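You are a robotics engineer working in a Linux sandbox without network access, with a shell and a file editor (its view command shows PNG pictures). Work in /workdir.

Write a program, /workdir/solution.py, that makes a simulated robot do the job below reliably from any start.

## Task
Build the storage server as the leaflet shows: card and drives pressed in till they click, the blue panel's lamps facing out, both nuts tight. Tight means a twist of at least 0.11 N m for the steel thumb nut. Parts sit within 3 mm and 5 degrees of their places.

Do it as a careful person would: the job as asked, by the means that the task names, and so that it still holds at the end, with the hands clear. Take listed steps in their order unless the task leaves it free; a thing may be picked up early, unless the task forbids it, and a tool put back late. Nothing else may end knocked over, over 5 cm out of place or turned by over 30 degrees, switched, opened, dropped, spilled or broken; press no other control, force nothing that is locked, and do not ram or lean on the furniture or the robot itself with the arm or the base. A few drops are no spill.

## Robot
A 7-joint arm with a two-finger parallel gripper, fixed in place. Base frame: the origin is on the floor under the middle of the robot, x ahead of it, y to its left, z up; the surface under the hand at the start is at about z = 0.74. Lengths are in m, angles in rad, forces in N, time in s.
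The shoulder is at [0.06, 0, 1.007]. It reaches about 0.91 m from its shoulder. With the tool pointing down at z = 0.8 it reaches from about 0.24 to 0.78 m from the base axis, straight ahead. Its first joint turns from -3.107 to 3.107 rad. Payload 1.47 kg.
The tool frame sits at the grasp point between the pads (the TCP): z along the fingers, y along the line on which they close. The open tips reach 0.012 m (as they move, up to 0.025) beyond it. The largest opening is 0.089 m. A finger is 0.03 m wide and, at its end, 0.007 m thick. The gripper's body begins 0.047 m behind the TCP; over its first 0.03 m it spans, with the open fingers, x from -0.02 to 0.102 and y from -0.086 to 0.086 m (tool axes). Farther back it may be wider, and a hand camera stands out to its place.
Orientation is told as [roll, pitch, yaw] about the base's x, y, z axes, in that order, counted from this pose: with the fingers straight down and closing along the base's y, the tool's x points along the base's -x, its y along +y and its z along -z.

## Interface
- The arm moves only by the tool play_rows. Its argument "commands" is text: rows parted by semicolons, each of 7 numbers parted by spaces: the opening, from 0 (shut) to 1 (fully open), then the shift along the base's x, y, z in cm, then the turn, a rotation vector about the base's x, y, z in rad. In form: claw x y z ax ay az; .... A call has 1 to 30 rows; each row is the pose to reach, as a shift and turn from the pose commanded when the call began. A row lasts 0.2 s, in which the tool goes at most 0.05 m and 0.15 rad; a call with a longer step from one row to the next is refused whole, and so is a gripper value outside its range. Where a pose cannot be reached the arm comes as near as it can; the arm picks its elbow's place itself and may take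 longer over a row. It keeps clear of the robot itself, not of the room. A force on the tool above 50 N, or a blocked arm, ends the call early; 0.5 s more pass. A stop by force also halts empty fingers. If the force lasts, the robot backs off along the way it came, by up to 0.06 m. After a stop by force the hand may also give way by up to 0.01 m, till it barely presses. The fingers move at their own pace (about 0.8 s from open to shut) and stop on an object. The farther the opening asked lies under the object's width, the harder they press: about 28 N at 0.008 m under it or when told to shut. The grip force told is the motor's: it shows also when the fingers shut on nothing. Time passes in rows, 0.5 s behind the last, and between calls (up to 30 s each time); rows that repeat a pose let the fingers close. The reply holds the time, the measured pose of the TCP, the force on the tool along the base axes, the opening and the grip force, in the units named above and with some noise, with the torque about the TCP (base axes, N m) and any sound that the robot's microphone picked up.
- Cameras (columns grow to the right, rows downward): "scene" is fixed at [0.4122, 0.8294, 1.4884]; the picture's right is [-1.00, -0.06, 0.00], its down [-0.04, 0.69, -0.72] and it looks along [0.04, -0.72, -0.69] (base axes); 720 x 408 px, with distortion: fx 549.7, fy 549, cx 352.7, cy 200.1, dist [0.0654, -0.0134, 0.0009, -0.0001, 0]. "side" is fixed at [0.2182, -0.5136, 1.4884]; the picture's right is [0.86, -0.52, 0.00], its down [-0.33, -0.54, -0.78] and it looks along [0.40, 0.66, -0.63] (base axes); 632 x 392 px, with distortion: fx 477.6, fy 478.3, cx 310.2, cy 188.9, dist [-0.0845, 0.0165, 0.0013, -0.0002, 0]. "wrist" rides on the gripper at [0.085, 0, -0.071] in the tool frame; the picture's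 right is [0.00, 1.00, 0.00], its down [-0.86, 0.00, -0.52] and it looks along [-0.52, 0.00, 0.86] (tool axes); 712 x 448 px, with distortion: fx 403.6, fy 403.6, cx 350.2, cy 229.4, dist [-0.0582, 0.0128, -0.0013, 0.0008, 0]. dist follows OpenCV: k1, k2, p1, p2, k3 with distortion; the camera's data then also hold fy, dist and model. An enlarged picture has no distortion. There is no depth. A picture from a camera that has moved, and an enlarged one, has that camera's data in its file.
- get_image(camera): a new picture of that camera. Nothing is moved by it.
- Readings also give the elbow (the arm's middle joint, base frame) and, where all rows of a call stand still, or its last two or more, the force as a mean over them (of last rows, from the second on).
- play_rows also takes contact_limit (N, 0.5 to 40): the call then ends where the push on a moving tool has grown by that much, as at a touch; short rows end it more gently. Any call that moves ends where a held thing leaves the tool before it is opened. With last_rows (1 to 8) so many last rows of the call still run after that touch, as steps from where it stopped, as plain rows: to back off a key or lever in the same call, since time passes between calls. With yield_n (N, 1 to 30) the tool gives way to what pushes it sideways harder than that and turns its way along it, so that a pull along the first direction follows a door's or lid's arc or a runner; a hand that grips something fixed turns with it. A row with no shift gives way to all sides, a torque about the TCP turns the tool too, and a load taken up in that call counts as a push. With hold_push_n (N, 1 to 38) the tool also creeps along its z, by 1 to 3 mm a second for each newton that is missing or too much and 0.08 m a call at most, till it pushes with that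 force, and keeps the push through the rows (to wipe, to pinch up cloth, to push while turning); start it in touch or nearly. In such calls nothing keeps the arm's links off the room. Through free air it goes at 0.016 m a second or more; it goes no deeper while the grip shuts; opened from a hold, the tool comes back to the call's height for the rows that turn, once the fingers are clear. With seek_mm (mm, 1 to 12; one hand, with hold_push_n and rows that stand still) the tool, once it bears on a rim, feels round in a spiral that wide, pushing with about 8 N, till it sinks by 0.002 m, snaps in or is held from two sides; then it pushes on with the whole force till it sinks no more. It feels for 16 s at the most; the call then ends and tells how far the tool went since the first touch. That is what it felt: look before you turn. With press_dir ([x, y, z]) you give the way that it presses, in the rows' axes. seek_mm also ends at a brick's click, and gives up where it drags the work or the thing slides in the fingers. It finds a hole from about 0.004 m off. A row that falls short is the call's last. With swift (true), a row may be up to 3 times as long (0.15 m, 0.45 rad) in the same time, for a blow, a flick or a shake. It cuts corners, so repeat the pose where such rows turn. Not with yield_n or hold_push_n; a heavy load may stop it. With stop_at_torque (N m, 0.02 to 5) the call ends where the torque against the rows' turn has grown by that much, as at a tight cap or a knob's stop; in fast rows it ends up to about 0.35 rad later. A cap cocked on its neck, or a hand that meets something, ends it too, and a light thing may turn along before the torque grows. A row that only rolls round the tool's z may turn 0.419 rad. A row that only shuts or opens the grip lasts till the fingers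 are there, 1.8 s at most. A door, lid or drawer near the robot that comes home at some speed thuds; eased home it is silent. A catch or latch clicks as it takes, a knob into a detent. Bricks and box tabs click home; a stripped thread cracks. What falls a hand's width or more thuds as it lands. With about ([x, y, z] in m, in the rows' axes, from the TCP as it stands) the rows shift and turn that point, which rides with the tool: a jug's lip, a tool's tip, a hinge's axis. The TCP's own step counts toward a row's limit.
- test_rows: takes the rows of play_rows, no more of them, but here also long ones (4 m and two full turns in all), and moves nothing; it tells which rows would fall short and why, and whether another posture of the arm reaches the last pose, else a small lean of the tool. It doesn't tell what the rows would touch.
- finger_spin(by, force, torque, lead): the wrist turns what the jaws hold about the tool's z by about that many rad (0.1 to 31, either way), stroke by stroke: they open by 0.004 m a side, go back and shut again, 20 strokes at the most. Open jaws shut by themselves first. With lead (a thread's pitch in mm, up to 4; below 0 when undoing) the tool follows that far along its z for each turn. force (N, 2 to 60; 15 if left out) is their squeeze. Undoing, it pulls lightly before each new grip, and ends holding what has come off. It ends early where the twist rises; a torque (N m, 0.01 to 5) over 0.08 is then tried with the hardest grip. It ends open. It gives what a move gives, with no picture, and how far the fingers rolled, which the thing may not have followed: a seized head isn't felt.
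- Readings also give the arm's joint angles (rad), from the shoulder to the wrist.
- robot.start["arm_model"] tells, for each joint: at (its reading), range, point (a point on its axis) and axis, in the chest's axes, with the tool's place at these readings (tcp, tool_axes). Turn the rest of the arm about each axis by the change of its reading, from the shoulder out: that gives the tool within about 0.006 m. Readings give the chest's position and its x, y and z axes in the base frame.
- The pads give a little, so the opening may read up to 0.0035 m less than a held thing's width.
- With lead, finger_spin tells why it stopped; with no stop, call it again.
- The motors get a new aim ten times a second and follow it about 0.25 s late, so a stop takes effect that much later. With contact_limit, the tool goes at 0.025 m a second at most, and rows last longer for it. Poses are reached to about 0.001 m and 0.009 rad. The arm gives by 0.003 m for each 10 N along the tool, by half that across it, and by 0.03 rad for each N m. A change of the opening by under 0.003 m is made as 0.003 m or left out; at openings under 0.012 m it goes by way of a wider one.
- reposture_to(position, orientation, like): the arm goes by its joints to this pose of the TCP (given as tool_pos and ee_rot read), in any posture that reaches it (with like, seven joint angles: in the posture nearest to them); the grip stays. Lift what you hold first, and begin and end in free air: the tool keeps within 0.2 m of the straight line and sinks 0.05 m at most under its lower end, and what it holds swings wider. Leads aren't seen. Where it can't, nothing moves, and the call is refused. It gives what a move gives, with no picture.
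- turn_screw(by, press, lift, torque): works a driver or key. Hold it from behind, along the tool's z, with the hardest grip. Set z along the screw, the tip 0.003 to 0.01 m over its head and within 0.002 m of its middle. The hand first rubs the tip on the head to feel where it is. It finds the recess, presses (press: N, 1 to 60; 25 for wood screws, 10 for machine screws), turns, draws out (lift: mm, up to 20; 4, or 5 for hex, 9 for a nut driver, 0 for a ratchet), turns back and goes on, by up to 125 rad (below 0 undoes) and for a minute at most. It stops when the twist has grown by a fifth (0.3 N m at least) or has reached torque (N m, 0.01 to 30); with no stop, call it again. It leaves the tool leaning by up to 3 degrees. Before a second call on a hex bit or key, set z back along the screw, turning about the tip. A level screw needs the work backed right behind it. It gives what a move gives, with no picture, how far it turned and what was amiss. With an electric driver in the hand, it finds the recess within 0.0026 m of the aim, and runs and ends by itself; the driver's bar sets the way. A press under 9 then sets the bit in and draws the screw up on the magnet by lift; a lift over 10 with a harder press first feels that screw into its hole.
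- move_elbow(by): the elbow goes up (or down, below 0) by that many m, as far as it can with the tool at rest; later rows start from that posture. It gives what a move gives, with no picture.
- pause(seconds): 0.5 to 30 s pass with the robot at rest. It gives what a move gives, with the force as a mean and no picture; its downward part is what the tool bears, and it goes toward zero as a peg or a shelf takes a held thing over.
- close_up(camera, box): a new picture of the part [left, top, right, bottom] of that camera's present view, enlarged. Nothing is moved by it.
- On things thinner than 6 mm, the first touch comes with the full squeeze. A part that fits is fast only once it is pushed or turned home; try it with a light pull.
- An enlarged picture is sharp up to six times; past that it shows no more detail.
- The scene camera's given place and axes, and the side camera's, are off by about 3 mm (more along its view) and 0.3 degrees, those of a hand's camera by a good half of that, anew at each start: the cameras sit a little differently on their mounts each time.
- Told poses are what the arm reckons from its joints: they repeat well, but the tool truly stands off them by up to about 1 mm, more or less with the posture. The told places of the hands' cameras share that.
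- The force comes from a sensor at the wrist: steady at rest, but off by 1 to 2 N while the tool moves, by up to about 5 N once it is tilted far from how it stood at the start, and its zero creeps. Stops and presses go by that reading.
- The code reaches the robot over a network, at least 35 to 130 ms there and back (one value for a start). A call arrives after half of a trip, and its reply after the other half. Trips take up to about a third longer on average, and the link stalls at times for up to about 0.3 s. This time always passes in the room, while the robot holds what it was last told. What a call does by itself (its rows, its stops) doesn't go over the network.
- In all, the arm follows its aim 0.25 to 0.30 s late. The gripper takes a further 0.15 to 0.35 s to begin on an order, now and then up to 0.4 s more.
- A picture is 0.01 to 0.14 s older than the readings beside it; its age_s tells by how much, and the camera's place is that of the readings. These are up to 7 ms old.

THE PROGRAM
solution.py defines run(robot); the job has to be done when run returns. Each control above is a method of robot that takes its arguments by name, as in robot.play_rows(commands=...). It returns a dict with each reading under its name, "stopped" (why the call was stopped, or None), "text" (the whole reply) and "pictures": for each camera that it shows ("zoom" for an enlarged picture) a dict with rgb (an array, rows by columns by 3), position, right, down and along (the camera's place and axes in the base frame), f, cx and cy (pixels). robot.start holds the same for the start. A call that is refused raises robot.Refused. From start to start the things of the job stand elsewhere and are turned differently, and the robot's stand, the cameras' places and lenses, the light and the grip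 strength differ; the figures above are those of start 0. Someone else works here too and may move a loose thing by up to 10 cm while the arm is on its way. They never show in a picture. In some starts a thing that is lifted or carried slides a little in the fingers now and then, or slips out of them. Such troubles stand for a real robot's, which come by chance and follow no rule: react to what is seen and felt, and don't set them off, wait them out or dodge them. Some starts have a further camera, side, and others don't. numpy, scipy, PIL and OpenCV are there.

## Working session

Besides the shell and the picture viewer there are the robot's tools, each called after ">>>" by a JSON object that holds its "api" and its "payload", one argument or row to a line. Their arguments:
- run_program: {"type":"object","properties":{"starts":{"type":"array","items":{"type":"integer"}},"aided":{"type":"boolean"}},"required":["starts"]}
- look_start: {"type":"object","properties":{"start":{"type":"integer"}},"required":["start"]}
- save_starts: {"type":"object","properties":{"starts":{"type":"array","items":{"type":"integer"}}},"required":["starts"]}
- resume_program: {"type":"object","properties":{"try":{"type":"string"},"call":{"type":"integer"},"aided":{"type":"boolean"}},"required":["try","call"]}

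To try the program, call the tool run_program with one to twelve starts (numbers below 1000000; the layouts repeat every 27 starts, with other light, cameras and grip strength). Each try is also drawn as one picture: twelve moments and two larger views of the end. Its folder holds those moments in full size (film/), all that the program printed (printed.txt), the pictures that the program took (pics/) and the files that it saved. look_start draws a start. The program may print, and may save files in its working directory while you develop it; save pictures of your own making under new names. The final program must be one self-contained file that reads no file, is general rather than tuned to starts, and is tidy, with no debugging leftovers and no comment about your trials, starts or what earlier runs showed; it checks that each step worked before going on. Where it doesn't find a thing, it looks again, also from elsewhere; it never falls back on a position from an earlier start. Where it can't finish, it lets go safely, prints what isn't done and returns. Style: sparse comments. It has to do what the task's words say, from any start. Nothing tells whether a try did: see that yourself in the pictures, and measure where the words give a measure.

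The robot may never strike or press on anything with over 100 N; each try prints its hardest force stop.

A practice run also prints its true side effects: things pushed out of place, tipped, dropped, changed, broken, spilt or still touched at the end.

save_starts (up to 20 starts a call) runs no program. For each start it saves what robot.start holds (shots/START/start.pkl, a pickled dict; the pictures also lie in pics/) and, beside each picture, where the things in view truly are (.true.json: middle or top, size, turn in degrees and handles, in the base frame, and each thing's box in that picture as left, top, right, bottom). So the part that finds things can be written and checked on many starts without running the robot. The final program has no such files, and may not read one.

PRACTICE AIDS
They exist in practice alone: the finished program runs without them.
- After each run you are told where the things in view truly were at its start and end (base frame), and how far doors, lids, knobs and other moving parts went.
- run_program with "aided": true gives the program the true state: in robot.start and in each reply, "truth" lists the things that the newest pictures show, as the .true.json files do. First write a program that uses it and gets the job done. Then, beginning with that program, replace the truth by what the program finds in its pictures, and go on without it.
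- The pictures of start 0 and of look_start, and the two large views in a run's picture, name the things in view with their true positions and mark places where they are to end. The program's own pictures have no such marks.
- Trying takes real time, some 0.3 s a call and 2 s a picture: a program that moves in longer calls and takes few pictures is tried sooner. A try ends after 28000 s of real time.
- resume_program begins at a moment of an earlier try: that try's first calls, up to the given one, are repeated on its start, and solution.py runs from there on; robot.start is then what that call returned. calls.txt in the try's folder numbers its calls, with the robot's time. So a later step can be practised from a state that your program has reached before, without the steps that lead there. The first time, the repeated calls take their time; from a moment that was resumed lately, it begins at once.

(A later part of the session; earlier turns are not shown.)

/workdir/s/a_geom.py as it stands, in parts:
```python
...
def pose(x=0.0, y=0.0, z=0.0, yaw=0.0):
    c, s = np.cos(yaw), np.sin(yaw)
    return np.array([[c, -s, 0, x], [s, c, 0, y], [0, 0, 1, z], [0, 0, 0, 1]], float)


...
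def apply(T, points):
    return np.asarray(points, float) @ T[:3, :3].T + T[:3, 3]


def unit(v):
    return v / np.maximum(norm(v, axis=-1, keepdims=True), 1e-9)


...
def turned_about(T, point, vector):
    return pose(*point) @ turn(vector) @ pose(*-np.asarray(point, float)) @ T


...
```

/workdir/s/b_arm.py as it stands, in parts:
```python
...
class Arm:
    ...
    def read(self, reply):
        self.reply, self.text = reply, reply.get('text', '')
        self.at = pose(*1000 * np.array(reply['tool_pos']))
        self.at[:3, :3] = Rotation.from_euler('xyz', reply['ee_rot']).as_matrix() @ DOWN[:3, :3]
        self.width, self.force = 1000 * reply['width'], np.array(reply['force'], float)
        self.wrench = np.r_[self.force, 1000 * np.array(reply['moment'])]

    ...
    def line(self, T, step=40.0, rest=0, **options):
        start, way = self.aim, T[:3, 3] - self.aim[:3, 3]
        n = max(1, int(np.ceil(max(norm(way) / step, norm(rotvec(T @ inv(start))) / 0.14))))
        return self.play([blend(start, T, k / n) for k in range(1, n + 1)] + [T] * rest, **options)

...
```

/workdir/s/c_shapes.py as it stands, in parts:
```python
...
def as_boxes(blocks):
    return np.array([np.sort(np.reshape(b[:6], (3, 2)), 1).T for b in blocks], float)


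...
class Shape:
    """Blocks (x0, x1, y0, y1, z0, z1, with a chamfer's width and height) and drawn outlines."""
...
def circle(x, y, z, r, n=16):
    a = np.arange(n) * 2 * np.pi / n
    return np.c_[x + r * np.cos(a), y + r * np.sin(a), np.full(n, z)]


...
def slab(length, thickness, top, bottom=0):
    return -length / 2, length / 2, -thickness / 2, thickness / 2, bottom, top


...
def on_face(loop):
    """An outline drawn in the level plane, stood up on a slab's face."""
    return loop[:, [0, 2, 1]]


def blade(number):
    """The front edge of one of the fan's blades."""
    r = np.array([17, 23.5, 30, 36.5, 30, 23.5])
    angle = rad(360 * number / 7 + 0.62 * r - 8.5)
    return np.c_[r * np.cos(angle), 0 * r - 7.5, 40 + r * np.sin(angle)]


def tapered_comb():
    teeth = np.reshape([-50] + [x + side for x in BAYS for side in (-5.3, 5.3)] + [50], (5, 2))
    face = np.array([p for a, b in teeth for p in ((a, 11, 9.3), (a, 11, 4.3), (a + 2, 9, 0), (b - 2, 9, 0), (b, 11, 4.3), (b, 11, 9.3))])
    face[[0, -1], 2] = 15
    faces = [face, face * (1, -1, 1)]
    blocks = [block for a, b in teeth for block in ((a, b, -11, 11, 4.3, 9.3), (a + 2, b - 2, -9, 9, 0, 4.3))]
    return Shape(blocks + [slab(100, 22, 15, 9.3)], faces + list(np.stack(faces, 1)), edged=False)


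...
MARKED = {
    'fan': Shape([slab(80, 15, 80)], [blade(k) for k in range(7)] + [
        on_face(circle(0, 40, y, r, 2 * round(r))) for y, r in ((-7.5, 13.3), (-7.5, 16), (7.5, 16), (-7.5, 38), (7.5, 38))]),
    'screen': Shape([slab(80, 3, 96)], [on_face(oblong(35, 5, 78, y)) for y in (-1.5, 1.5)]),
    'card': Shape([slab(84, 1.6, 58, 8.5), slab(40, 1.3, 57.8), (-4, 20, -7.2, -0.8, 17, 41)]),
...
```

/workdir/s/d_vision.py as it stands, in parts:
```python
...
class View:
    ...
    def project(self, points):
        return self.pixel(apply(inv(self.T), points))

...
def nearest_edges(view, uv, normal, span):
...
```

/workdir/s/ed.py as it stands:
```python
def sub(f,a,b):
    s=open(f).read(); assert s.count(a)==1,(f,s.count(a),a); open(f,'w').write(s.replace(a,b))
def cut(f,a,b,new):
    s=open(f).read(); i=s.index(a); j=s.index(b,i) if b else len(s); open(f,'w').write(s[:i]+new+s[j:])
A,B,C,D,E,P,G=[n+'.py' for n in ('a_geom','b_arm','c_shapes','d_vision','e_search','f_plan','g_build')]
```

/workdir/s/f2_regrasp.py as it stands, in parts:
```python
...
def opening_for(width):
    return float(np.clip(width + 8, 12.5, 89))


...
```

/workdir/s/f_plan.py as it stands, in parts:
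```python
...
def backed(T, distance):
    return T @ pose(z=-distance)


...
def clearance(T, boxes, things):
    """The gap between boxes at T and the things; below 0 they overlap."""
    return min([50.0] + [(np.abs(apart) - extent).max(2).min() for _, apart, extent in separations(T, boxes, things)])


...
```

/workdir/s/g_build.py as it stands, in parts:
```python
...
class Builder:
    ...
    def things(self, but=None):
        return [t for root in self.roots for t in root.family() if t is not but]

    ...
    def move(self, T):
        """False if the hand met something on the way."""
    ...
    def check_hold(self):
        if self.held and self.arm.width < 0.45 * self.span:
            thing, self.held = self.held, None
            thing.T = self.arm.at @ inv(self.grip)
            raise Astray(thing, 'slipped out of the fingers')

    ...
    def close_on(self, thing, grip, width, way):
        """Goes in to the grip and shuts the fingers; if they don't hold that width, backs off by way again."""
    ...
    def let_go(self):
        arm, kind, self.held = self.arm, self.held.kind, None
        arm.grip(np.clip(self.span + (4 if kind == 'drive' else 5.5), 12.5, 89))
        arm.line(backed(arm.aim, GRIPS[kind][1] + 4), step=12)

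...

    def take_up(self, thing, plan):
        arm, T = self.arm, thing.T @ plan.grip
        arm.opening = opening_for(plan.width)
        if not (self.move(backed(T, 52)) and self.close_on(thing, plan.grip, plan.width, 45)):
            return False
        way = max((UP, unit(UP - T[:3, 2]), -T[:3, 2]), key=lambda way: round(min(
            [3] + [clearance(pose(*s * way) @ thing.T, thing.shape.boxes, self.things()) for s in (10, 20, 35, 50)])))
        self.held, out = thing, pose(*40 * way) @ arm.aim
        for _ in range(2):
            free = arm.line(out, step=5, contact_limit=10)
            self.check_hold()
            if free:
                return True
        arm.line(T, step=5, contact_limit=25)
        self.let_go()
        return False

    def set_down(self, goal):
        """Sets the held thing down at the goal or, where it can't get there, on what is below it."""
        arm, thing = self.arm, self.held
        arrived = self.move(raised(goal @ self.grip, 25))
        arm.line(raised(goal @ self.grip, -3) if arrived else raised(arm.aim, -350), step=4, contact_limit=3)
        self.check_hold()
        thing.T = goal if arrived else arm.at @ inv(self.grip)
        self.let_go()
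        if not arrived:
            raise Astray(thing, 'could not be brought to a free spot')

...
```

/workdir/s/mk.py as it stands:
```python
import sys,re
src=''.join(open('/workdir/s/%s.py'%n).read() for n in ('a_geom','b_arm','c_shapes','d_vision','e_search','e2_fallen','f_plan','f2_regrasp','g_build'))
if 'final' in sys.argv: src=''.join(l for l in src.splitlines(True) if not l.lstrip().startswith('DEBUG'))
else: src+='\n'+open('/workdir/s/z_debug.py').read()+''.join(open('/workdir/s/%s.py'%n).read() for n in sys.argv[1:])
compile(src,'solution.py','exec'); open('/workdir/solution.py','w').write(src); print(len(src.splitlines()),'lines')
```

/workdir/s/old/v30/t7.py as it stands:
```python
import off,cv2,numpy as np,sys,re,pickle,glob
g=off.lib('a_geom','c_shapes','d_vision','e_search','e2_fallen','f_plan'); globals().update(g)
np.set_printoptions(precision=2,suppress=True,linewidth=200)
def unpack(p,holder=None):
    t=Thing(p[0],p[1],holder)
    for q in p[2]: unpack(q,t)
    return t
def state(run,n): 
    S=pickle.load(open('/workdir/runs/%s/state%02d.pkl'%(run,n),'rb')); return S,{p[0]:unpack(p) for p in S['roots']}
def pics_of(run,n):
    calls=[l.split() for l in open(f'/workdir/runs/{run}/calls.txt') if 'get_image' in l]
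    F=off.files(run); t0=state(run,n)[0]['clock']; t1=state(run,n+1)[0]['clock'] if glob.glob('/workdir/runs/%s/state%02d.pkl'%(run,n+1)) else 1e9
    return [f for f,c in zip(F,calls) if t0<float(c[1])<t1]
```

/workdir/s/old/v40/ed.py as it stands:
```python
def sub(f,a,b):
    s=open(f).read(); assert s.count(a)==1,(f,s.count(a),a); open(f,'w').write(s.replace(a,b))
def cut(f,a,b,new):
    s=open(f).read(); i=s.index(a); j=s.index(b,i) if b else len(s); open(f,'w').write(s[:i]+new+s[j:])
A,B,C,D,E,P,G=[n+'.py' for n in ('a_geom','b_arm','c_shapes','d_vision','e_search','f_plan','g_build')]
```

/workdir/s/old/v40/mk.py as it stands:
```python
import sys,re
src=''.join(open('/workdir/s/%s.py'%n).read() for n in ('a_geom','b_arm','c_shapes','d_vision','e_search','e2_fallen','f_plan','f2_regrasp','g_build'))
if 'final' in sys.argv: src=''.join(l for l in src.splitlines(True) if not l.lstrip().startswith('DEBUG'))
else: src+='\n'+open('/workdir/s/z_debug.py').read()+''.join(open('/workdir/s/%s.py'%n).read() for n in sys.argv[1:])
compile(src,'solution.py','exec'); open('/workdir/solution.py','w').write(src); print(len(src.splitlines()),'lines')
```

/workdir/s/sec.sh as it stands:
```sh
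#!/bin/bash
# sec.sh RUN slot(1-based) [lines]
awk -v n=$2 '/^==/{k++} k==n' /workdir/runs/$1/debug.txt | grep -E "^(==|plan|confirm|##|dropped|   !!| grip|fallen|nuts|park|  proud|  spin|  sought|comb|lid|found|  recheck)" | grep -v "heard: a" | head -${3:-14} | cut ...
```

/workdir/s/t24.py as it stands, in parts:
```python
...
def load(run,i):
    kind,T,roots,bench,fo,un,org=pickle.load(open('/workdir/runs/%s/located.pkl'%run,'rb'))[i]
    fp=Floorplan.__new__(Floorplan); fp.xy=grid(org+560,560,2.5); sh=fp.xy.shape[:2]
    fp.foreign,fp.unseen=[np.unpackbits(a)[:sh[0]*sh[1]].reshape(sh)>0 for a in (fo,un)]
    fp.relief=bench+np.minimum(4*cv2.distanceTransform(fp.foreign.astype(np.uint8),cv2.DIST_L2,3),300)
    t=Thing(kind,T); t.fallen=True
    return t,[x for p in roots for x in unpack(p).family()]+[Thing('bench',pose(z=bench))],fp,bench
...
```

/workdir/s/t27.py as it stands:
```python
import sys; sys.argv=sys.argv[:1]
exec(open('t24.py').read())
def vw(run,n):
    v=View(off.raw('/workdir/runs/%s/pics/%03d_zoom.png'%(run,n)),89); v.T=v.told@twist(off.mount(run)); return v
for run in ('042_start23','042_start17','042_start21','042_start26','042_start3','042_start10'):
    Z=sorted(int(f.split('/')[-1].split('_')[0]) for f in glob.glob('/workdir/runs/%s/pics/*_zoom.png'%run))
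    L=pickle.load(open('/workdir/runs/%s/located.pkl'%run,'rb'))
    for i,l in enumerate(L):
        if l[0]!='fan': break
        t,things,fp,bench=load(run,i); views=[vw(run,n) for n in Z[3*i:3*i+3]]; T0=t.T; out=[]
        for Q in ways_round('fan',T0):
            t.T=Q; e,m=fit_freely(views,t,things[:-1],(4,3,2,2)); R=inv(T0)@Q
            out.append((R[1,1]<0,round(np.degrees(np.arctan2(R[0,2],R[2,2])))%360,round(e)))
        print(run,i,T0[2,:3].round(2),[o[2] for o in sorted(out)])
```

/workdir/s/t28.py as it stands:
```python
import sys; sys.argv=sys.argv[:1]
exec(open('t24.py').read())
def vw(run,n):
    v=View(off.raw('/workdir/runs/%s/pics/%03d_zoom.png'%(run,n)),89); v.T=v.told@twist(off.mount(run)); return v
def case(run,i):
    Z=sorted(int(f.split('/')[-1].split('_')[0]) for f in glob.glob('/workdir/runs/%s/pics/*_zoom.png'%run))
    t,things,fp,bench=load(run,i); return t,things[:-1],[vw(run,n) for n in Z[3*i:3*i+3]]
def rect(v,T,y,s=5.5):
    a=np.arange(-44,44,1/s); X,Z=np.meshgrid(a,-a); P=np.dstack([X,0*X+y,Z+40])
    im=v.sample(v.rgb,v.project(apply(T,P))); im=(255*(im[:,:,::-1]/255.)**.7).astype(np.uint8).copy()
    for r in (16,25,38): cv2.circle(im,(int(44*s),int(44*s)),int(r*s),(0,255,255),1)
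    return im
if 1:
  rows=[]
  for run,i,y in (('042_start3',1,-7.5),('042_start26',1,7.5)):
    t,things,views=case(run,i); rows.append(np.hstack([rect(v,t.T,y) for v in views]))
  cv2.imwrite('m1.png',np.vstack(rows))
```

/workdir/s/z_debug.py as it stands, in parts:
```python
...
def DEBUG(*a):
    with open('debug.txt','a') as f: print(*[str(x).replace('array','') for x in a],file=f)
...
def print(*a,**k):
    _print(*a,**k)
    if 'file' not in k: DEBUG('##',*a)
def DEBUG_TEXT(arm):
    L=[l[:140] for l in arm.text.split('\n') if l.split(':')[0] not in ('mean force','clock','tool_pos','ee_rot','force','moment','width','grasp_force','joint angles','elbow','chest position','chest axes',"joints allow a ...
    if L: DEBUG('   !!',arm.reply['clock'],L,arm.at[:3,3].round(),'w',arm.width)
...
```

View /workdir/s/m1.png

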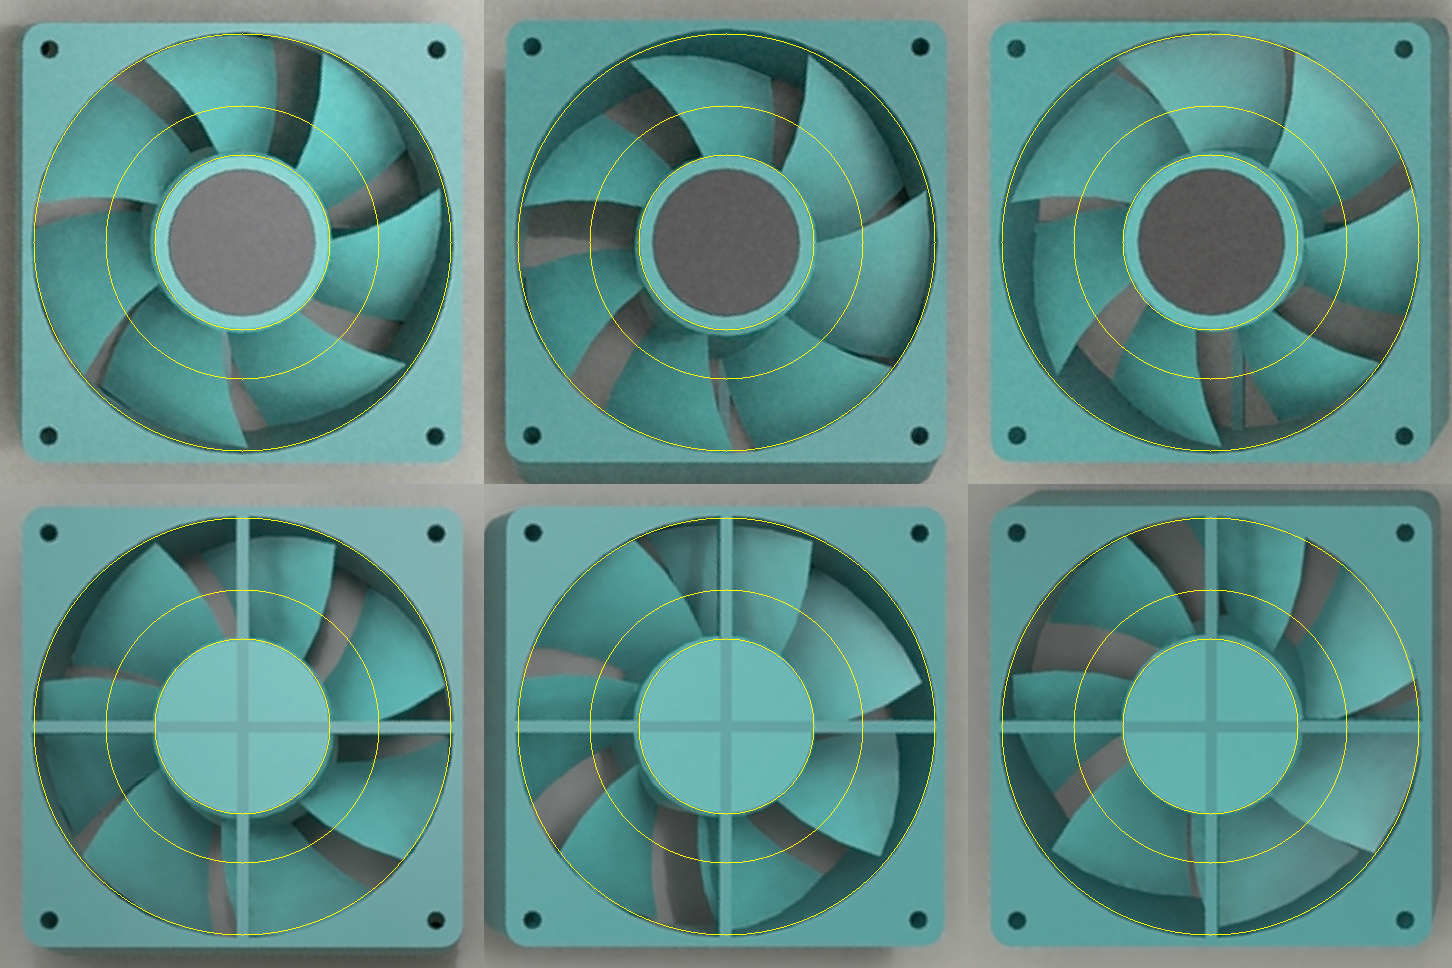

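```bash
cd /workdir/s; sed -i '/^if 1:/,$d' t28.py; cat > t29.py <<'EOF'
exec(open('t28.py').read())
def score(views,T,a,b,y,c=0):
    r=np.linspace(18,35,7); s=0
    for v in views:
        L=[]
        for k in range(7):
            an=rad(360*k/7+b+a*(r-26)+c*(r-26)**2); L.append(np.c_[r*np.cos(an),0*r+y,40+r*np.sin(an)])
        P=apply(T,np.array(L)); uv=v.project(P).reshape(-1,2); tg=np.gradient(v.project(P),axis=1).reshape(-1,2); n=unit(tg)[:,::-1]*(1,-1)
        o,w=nearest_edges(v,uv,n,3); s+=np.mean(w*np.exp(-.5*(o/1.)**2))
    return s/len(views)
from scipy.optimize import minimize
for run,i,y0 in (('042_start3',1,-6.5),('042_start17',1,-6.5),('042_start26',1,5.5),('042_start26',2,5.5)):
    t,th,views=case(run,i)
    for y in (y0,-y0):
        R=sorted(((score(views,t.T,a,b,yy),a,b,yy) for a in (.3,.5,.7,.9) for b in np.arange(-40,12,2.) for yy in (y-1,y,y+1)),reverse=True)[0]
        m=minimize(lambda p:-score(views,t.T,*p),list(R[1:])+[0.001],method='Nelder-Mead'); print(run,i,y,round(-m.fun,2),m.x.round(3))
EOF
python3 t29.py
```

```text
042_start3 1 -6.5 0.85 [ 0.66  7.5  -6.24  0.  ]
042_start3 1 6.5 0.63 [  0.67 -33.92   5.21   0.  ]
042_start17 1 -6.5 0.78 [ 0.66  7.53 -6.36  0.  ]
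042_start17 1 6.5 0.58 [  0.64 -33.71   5.15   0.  ]
042_start26 1 5.5 0.79 [0.66 4.63 5.17 0.  ]
042_start26 1 -5.5 0.57 [ 0.67 -5.57 -6.16  0.  ]
042_start26 2 5.5 0.78 [0.66 4.68 5.39 0.  ]
042_start26 2 -5.5 0.56 [ 0.66 -5.42 -6.17  0.  ]
```

```bash
cd /workdir/s; cat > /tmp/e.py <<'EOF'
exec(open('ed.py').read())
cut(C,"def blade(number):","def tapered_comb():",'''def bladed_fan():
    r = np.array([17, 23.5, 30, 36.5, 30, 23.5])
    edges = [(rad(360 * k / 7 + 0.66 * r + start), y) for k in range(7) for start, y in ((-9.7, -6.3), (-51, 5.2))]
    blades = [np.c_[r * np.cos(angle), 0 * r + y, 40 + r * np.sin(angle)] for angle, y in edges]
    rings = [on_face(circle(0, 40, y, r, 2 * round(r))) for y, r in ((-7.5, 13.3), (-7.5, 16), (7.5, 16), (-7.5, 38), (7.5, 38))]
    shape = Shape([slab(80, 15, 80)], blades + rings)
    shape.cores = as_boxes([slab(79.9, 10, 79.9, 0.1), slab(79.9, 14.9, 2, 0.1), slab(79.9, 14.9, 79.9, 78)]
                           + [(38 * s, 39.9 * s, -7.45, 7.45, 0.1, 79.9) for s in (-1, 1)])
    return shape


''')
cut(C,"    'fan': Shape([slab(80, 15, 80)], [blade","    'screen': Shape([slab(80, 3, 96)], [on_face","    'fan': bladed_fan(),\n")
EOF
python3 /tmp/e.py; python3 mk.py; head -8 t7.py; python3 t27.py
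```

```text
2079 lines
import off,cv2,numpy as np,sys,re,pickle,glob
g=off.lib('a_geom','c_shapes','d_vision','e_search','e2_fallen','f_plan','f2_regrasp'); globals().update(g)
np.set_printoptions(precision=2,suppress=True,linewidth=200)
def unpack(p,holder=None):
    t=Thing(p[0],p[1],holder)
    for q in p[2]: unpack(q,t)
    return t
def state(run,n): 
042_start23 0 [0.   0.57 0.82] [118, 120, 125, 113, 130, 142, 233, 132]
042_start23 1 [1. 0. 0.] [176, 174, 181, 229, 179, 171, 170, 175]
042_start23 2 [-0.  0.  1.] [193, 198, 202, 239, 199, 184, 195, 193]
042_start17 0 [ 0.01 -0.96  0.27] [303, 160, 154, 147, 136, 146, 129, 124]
042_start17 1 [ 0. -1. -0.] [302, 162, 156, 153, 125, 140, 129, 119]
042_start17 2 [-0.  0. -1.] [139, 202, 146, 140, 136, 141, 138, 134]
042_start17 3 [-1.  0. -0.] [151, 158, 159, 158, 147, 198, 151, 145]
042_start17 4 [ 0. -0.  1.] [141, 136, 126, 132, 136, 195, 134, 131]
042_start21 0 [ 0.98 -0.01 -0.18] [205, 217, 210, 209, 196, 254, 195, 193]
042_start21 1 [0. 0. 1.] [152, 149, 151, 149, 158, 211, 163, 160]
042_start26 0 [-0.02  0.99  0.15] [142, 145, 147, 259, 114, 120, 130, 125]
042_start26 1 [ 0.    1.   -0.01] [140, 142, 150, 310, 118, 125, 126, 126]
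042_start26 2 [-0.    1.   -0.01] [155, 163, 167, 321, 130, 132, 138, 136]
042_start26 3 [ 0. -0.  1.] [168, 181, 181, 228, 187, 174, 171, 186]
042_start3 0 [-0.01 -0.99 -0.11] [381, 224, 210, 206, 181, 194, 180, 171]
042_start3 1 [-0.   -1.   -0.01] [355, 206, 191, 184, 158, 173, 167, 153]
042_start3 2 [-0. -1.  0.] [346, 198, 185, 187, 160, 167, 159, 146]
042_start3 3 [-0.    0.01  1.  ] [261, 204, 203, 202, 209, 210, 206, 199]
042_start10 0 [ 0.23 -0.7   0.68] [282, 158, 152, 159, 140, 143, 129, 135]
042_start10 1 [0. 0. 1.] [254, 188, 197, 188, 195, 185, 183, 185]
```

```bash
cd /workdir; s/sec.sh 042_start17 2 12 200; s/sec.sh 042_start21 2 12 200; cd s; python3 - <<'EOF'
import pickle
for r in ('042_start17','042_start21'):
    print([l[0] for l in pickle.load(open('/workdir/runs/%s/located.pkl'%r,'rb'))])
EOF
python3 t24.py 042_start17:5 042_start21:2
```

```text
== screen 752.5
 grip screen 2.7 24.3 [0.2 0.6 0.3] [-0. -2. -0.] [0.4 0.2 0.2] slack 68 [ 0.54 -0.74]
dropped screen row 11 of 36
## the screen slipped out of the fingers
fallen screen [586. 315. 739.] [(0.77, ([553., 296., 746.])), (0.77, ([553., 296., 746.])), (0.77, ([553., 296., 746.]))]
confirm 0.72 [-0.13  0.99 -0.01] [505.  293.2 746.4]
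  recheck drive rack [0. 0.]
  recheck frame [0. 0.]
  recheck nut [0. 0.]
  recheck nut [0. 0.]
## FAILED the screen cannot be taken up as it lies
== screen 390.6
## swing [ 593.   83. 1028.] [691.  98. 871.]
 grip screen 2.9 18.1 [ 0.1  0.2 -0.4] [ 5. -0. -2.] [-0.8 -0.7  0.4] slack 40 [ 0.09 -1.28]
dropped screen row 11 of 16
## the screen slipped out of the fingers
fallen screen [709. 101. 739.] [(0.71, ([791.,  84., 741.])), (0.71, ([791.,  84., 741.])), (0.71, ([791.,  84., 741.]))]
confirm 0.68 [-0.    1.    0.01] [794.5  35.5 740.6]
  recheck drive rack [0. 0.]
  recheck panel rack [-2.9 -1.3]
  recheck frame [0. 0.]
## FAILED the screen cannot be taken up as it lies
['fan', 'fan', 'fan', 'fan', 'fan', 'screen', 'card', 'card', 'drive', 'drive']
['fan', 'fan', 'screen', 'card', 'card', 'drive']
042_start17:5 screen [ -0.13   0.99  -0.01 746.87] holds 0 plans [] 5.5
042_start21:2 screen [ -0.     1.     0.01 740.32] holds 3 plans [2061, 2061, 2061] 8.6
```

View /workdir/s/m1.png

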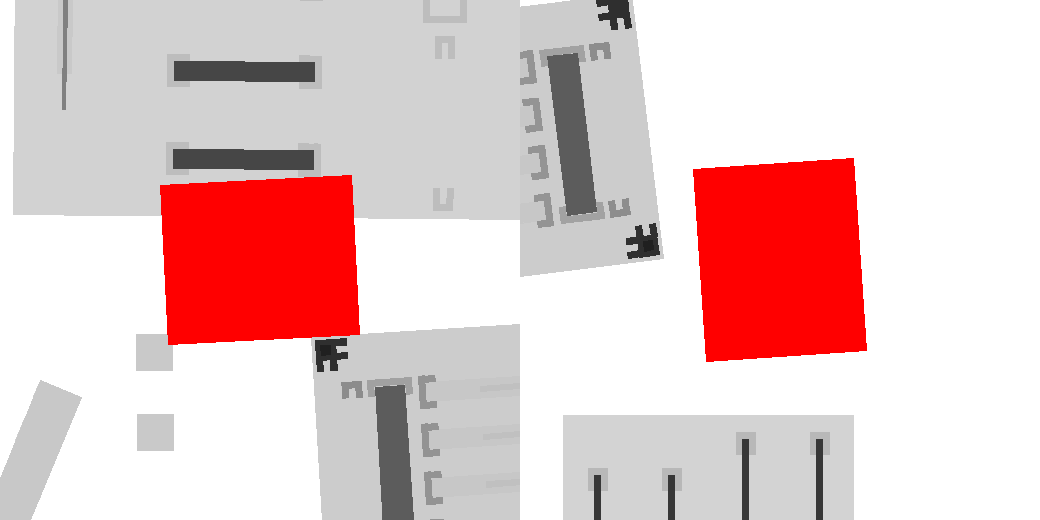

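```bash
cd /workdir/s; cat > /tmp/e.py <<'EOF'
exec(open('ed.py').read())
cut(G,"    def take_up(self, thing, plan):","    def set_down(self, goal):",'''    def take_up(self, thing, plan):
        arm, T = self.arm, thing.T @ plan.grip
        arm.opening = opening_for(plan.width)
        arrived, zero = self.move(backed(T, 52)), arm.force
        if not (arrived and self.close_on(thing, plan.grip, plan.width, 45)):
            return False
        way = max((UP, unit(UP - T[:3, 2]), -T[:3, 2]), key=lambda way: round(min(
            [3] + [clearance(pose(*s * way) @ thing.T, thing.shape.boxes, self.things()) for s in (10, 20, 35, 50)])))
        self.held, start = thing, arm.aim
        for attempt in range(4):
            free = arm.line(pose(*40 * way) @ start, step=5, contact_limit=10)
            self.check_hold()
            DEBUG(' lift', free, (arm.force - zero).round(1))
            if free and zero[2] - arm.force[2] < 5:
                return True
            if attempt % 2:
                arm.line(start, step=5, contact_limit=25)
                if attempt > 1 or thing.T[2, 2] < 0.9:
                    break
                # it may be wedged askew in a pair of guides
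                way, start = UP, turned_about(start, thing.T[:3, 3], np.cross(thing.T[:3, 2], UP))
                arm.line(start, contact_limit=12)
        self.let_go()
        return False

''')
sub('z_debug.py',"""'chest axes',"joints""","""'chest axes','stops so far',"joints""")
EOF
python3 /tmp/e.py; python3 mk.py; mkdir -p old/v45; cp [a-g]*_*.py old/v45/
```

```text
2087 lines
```

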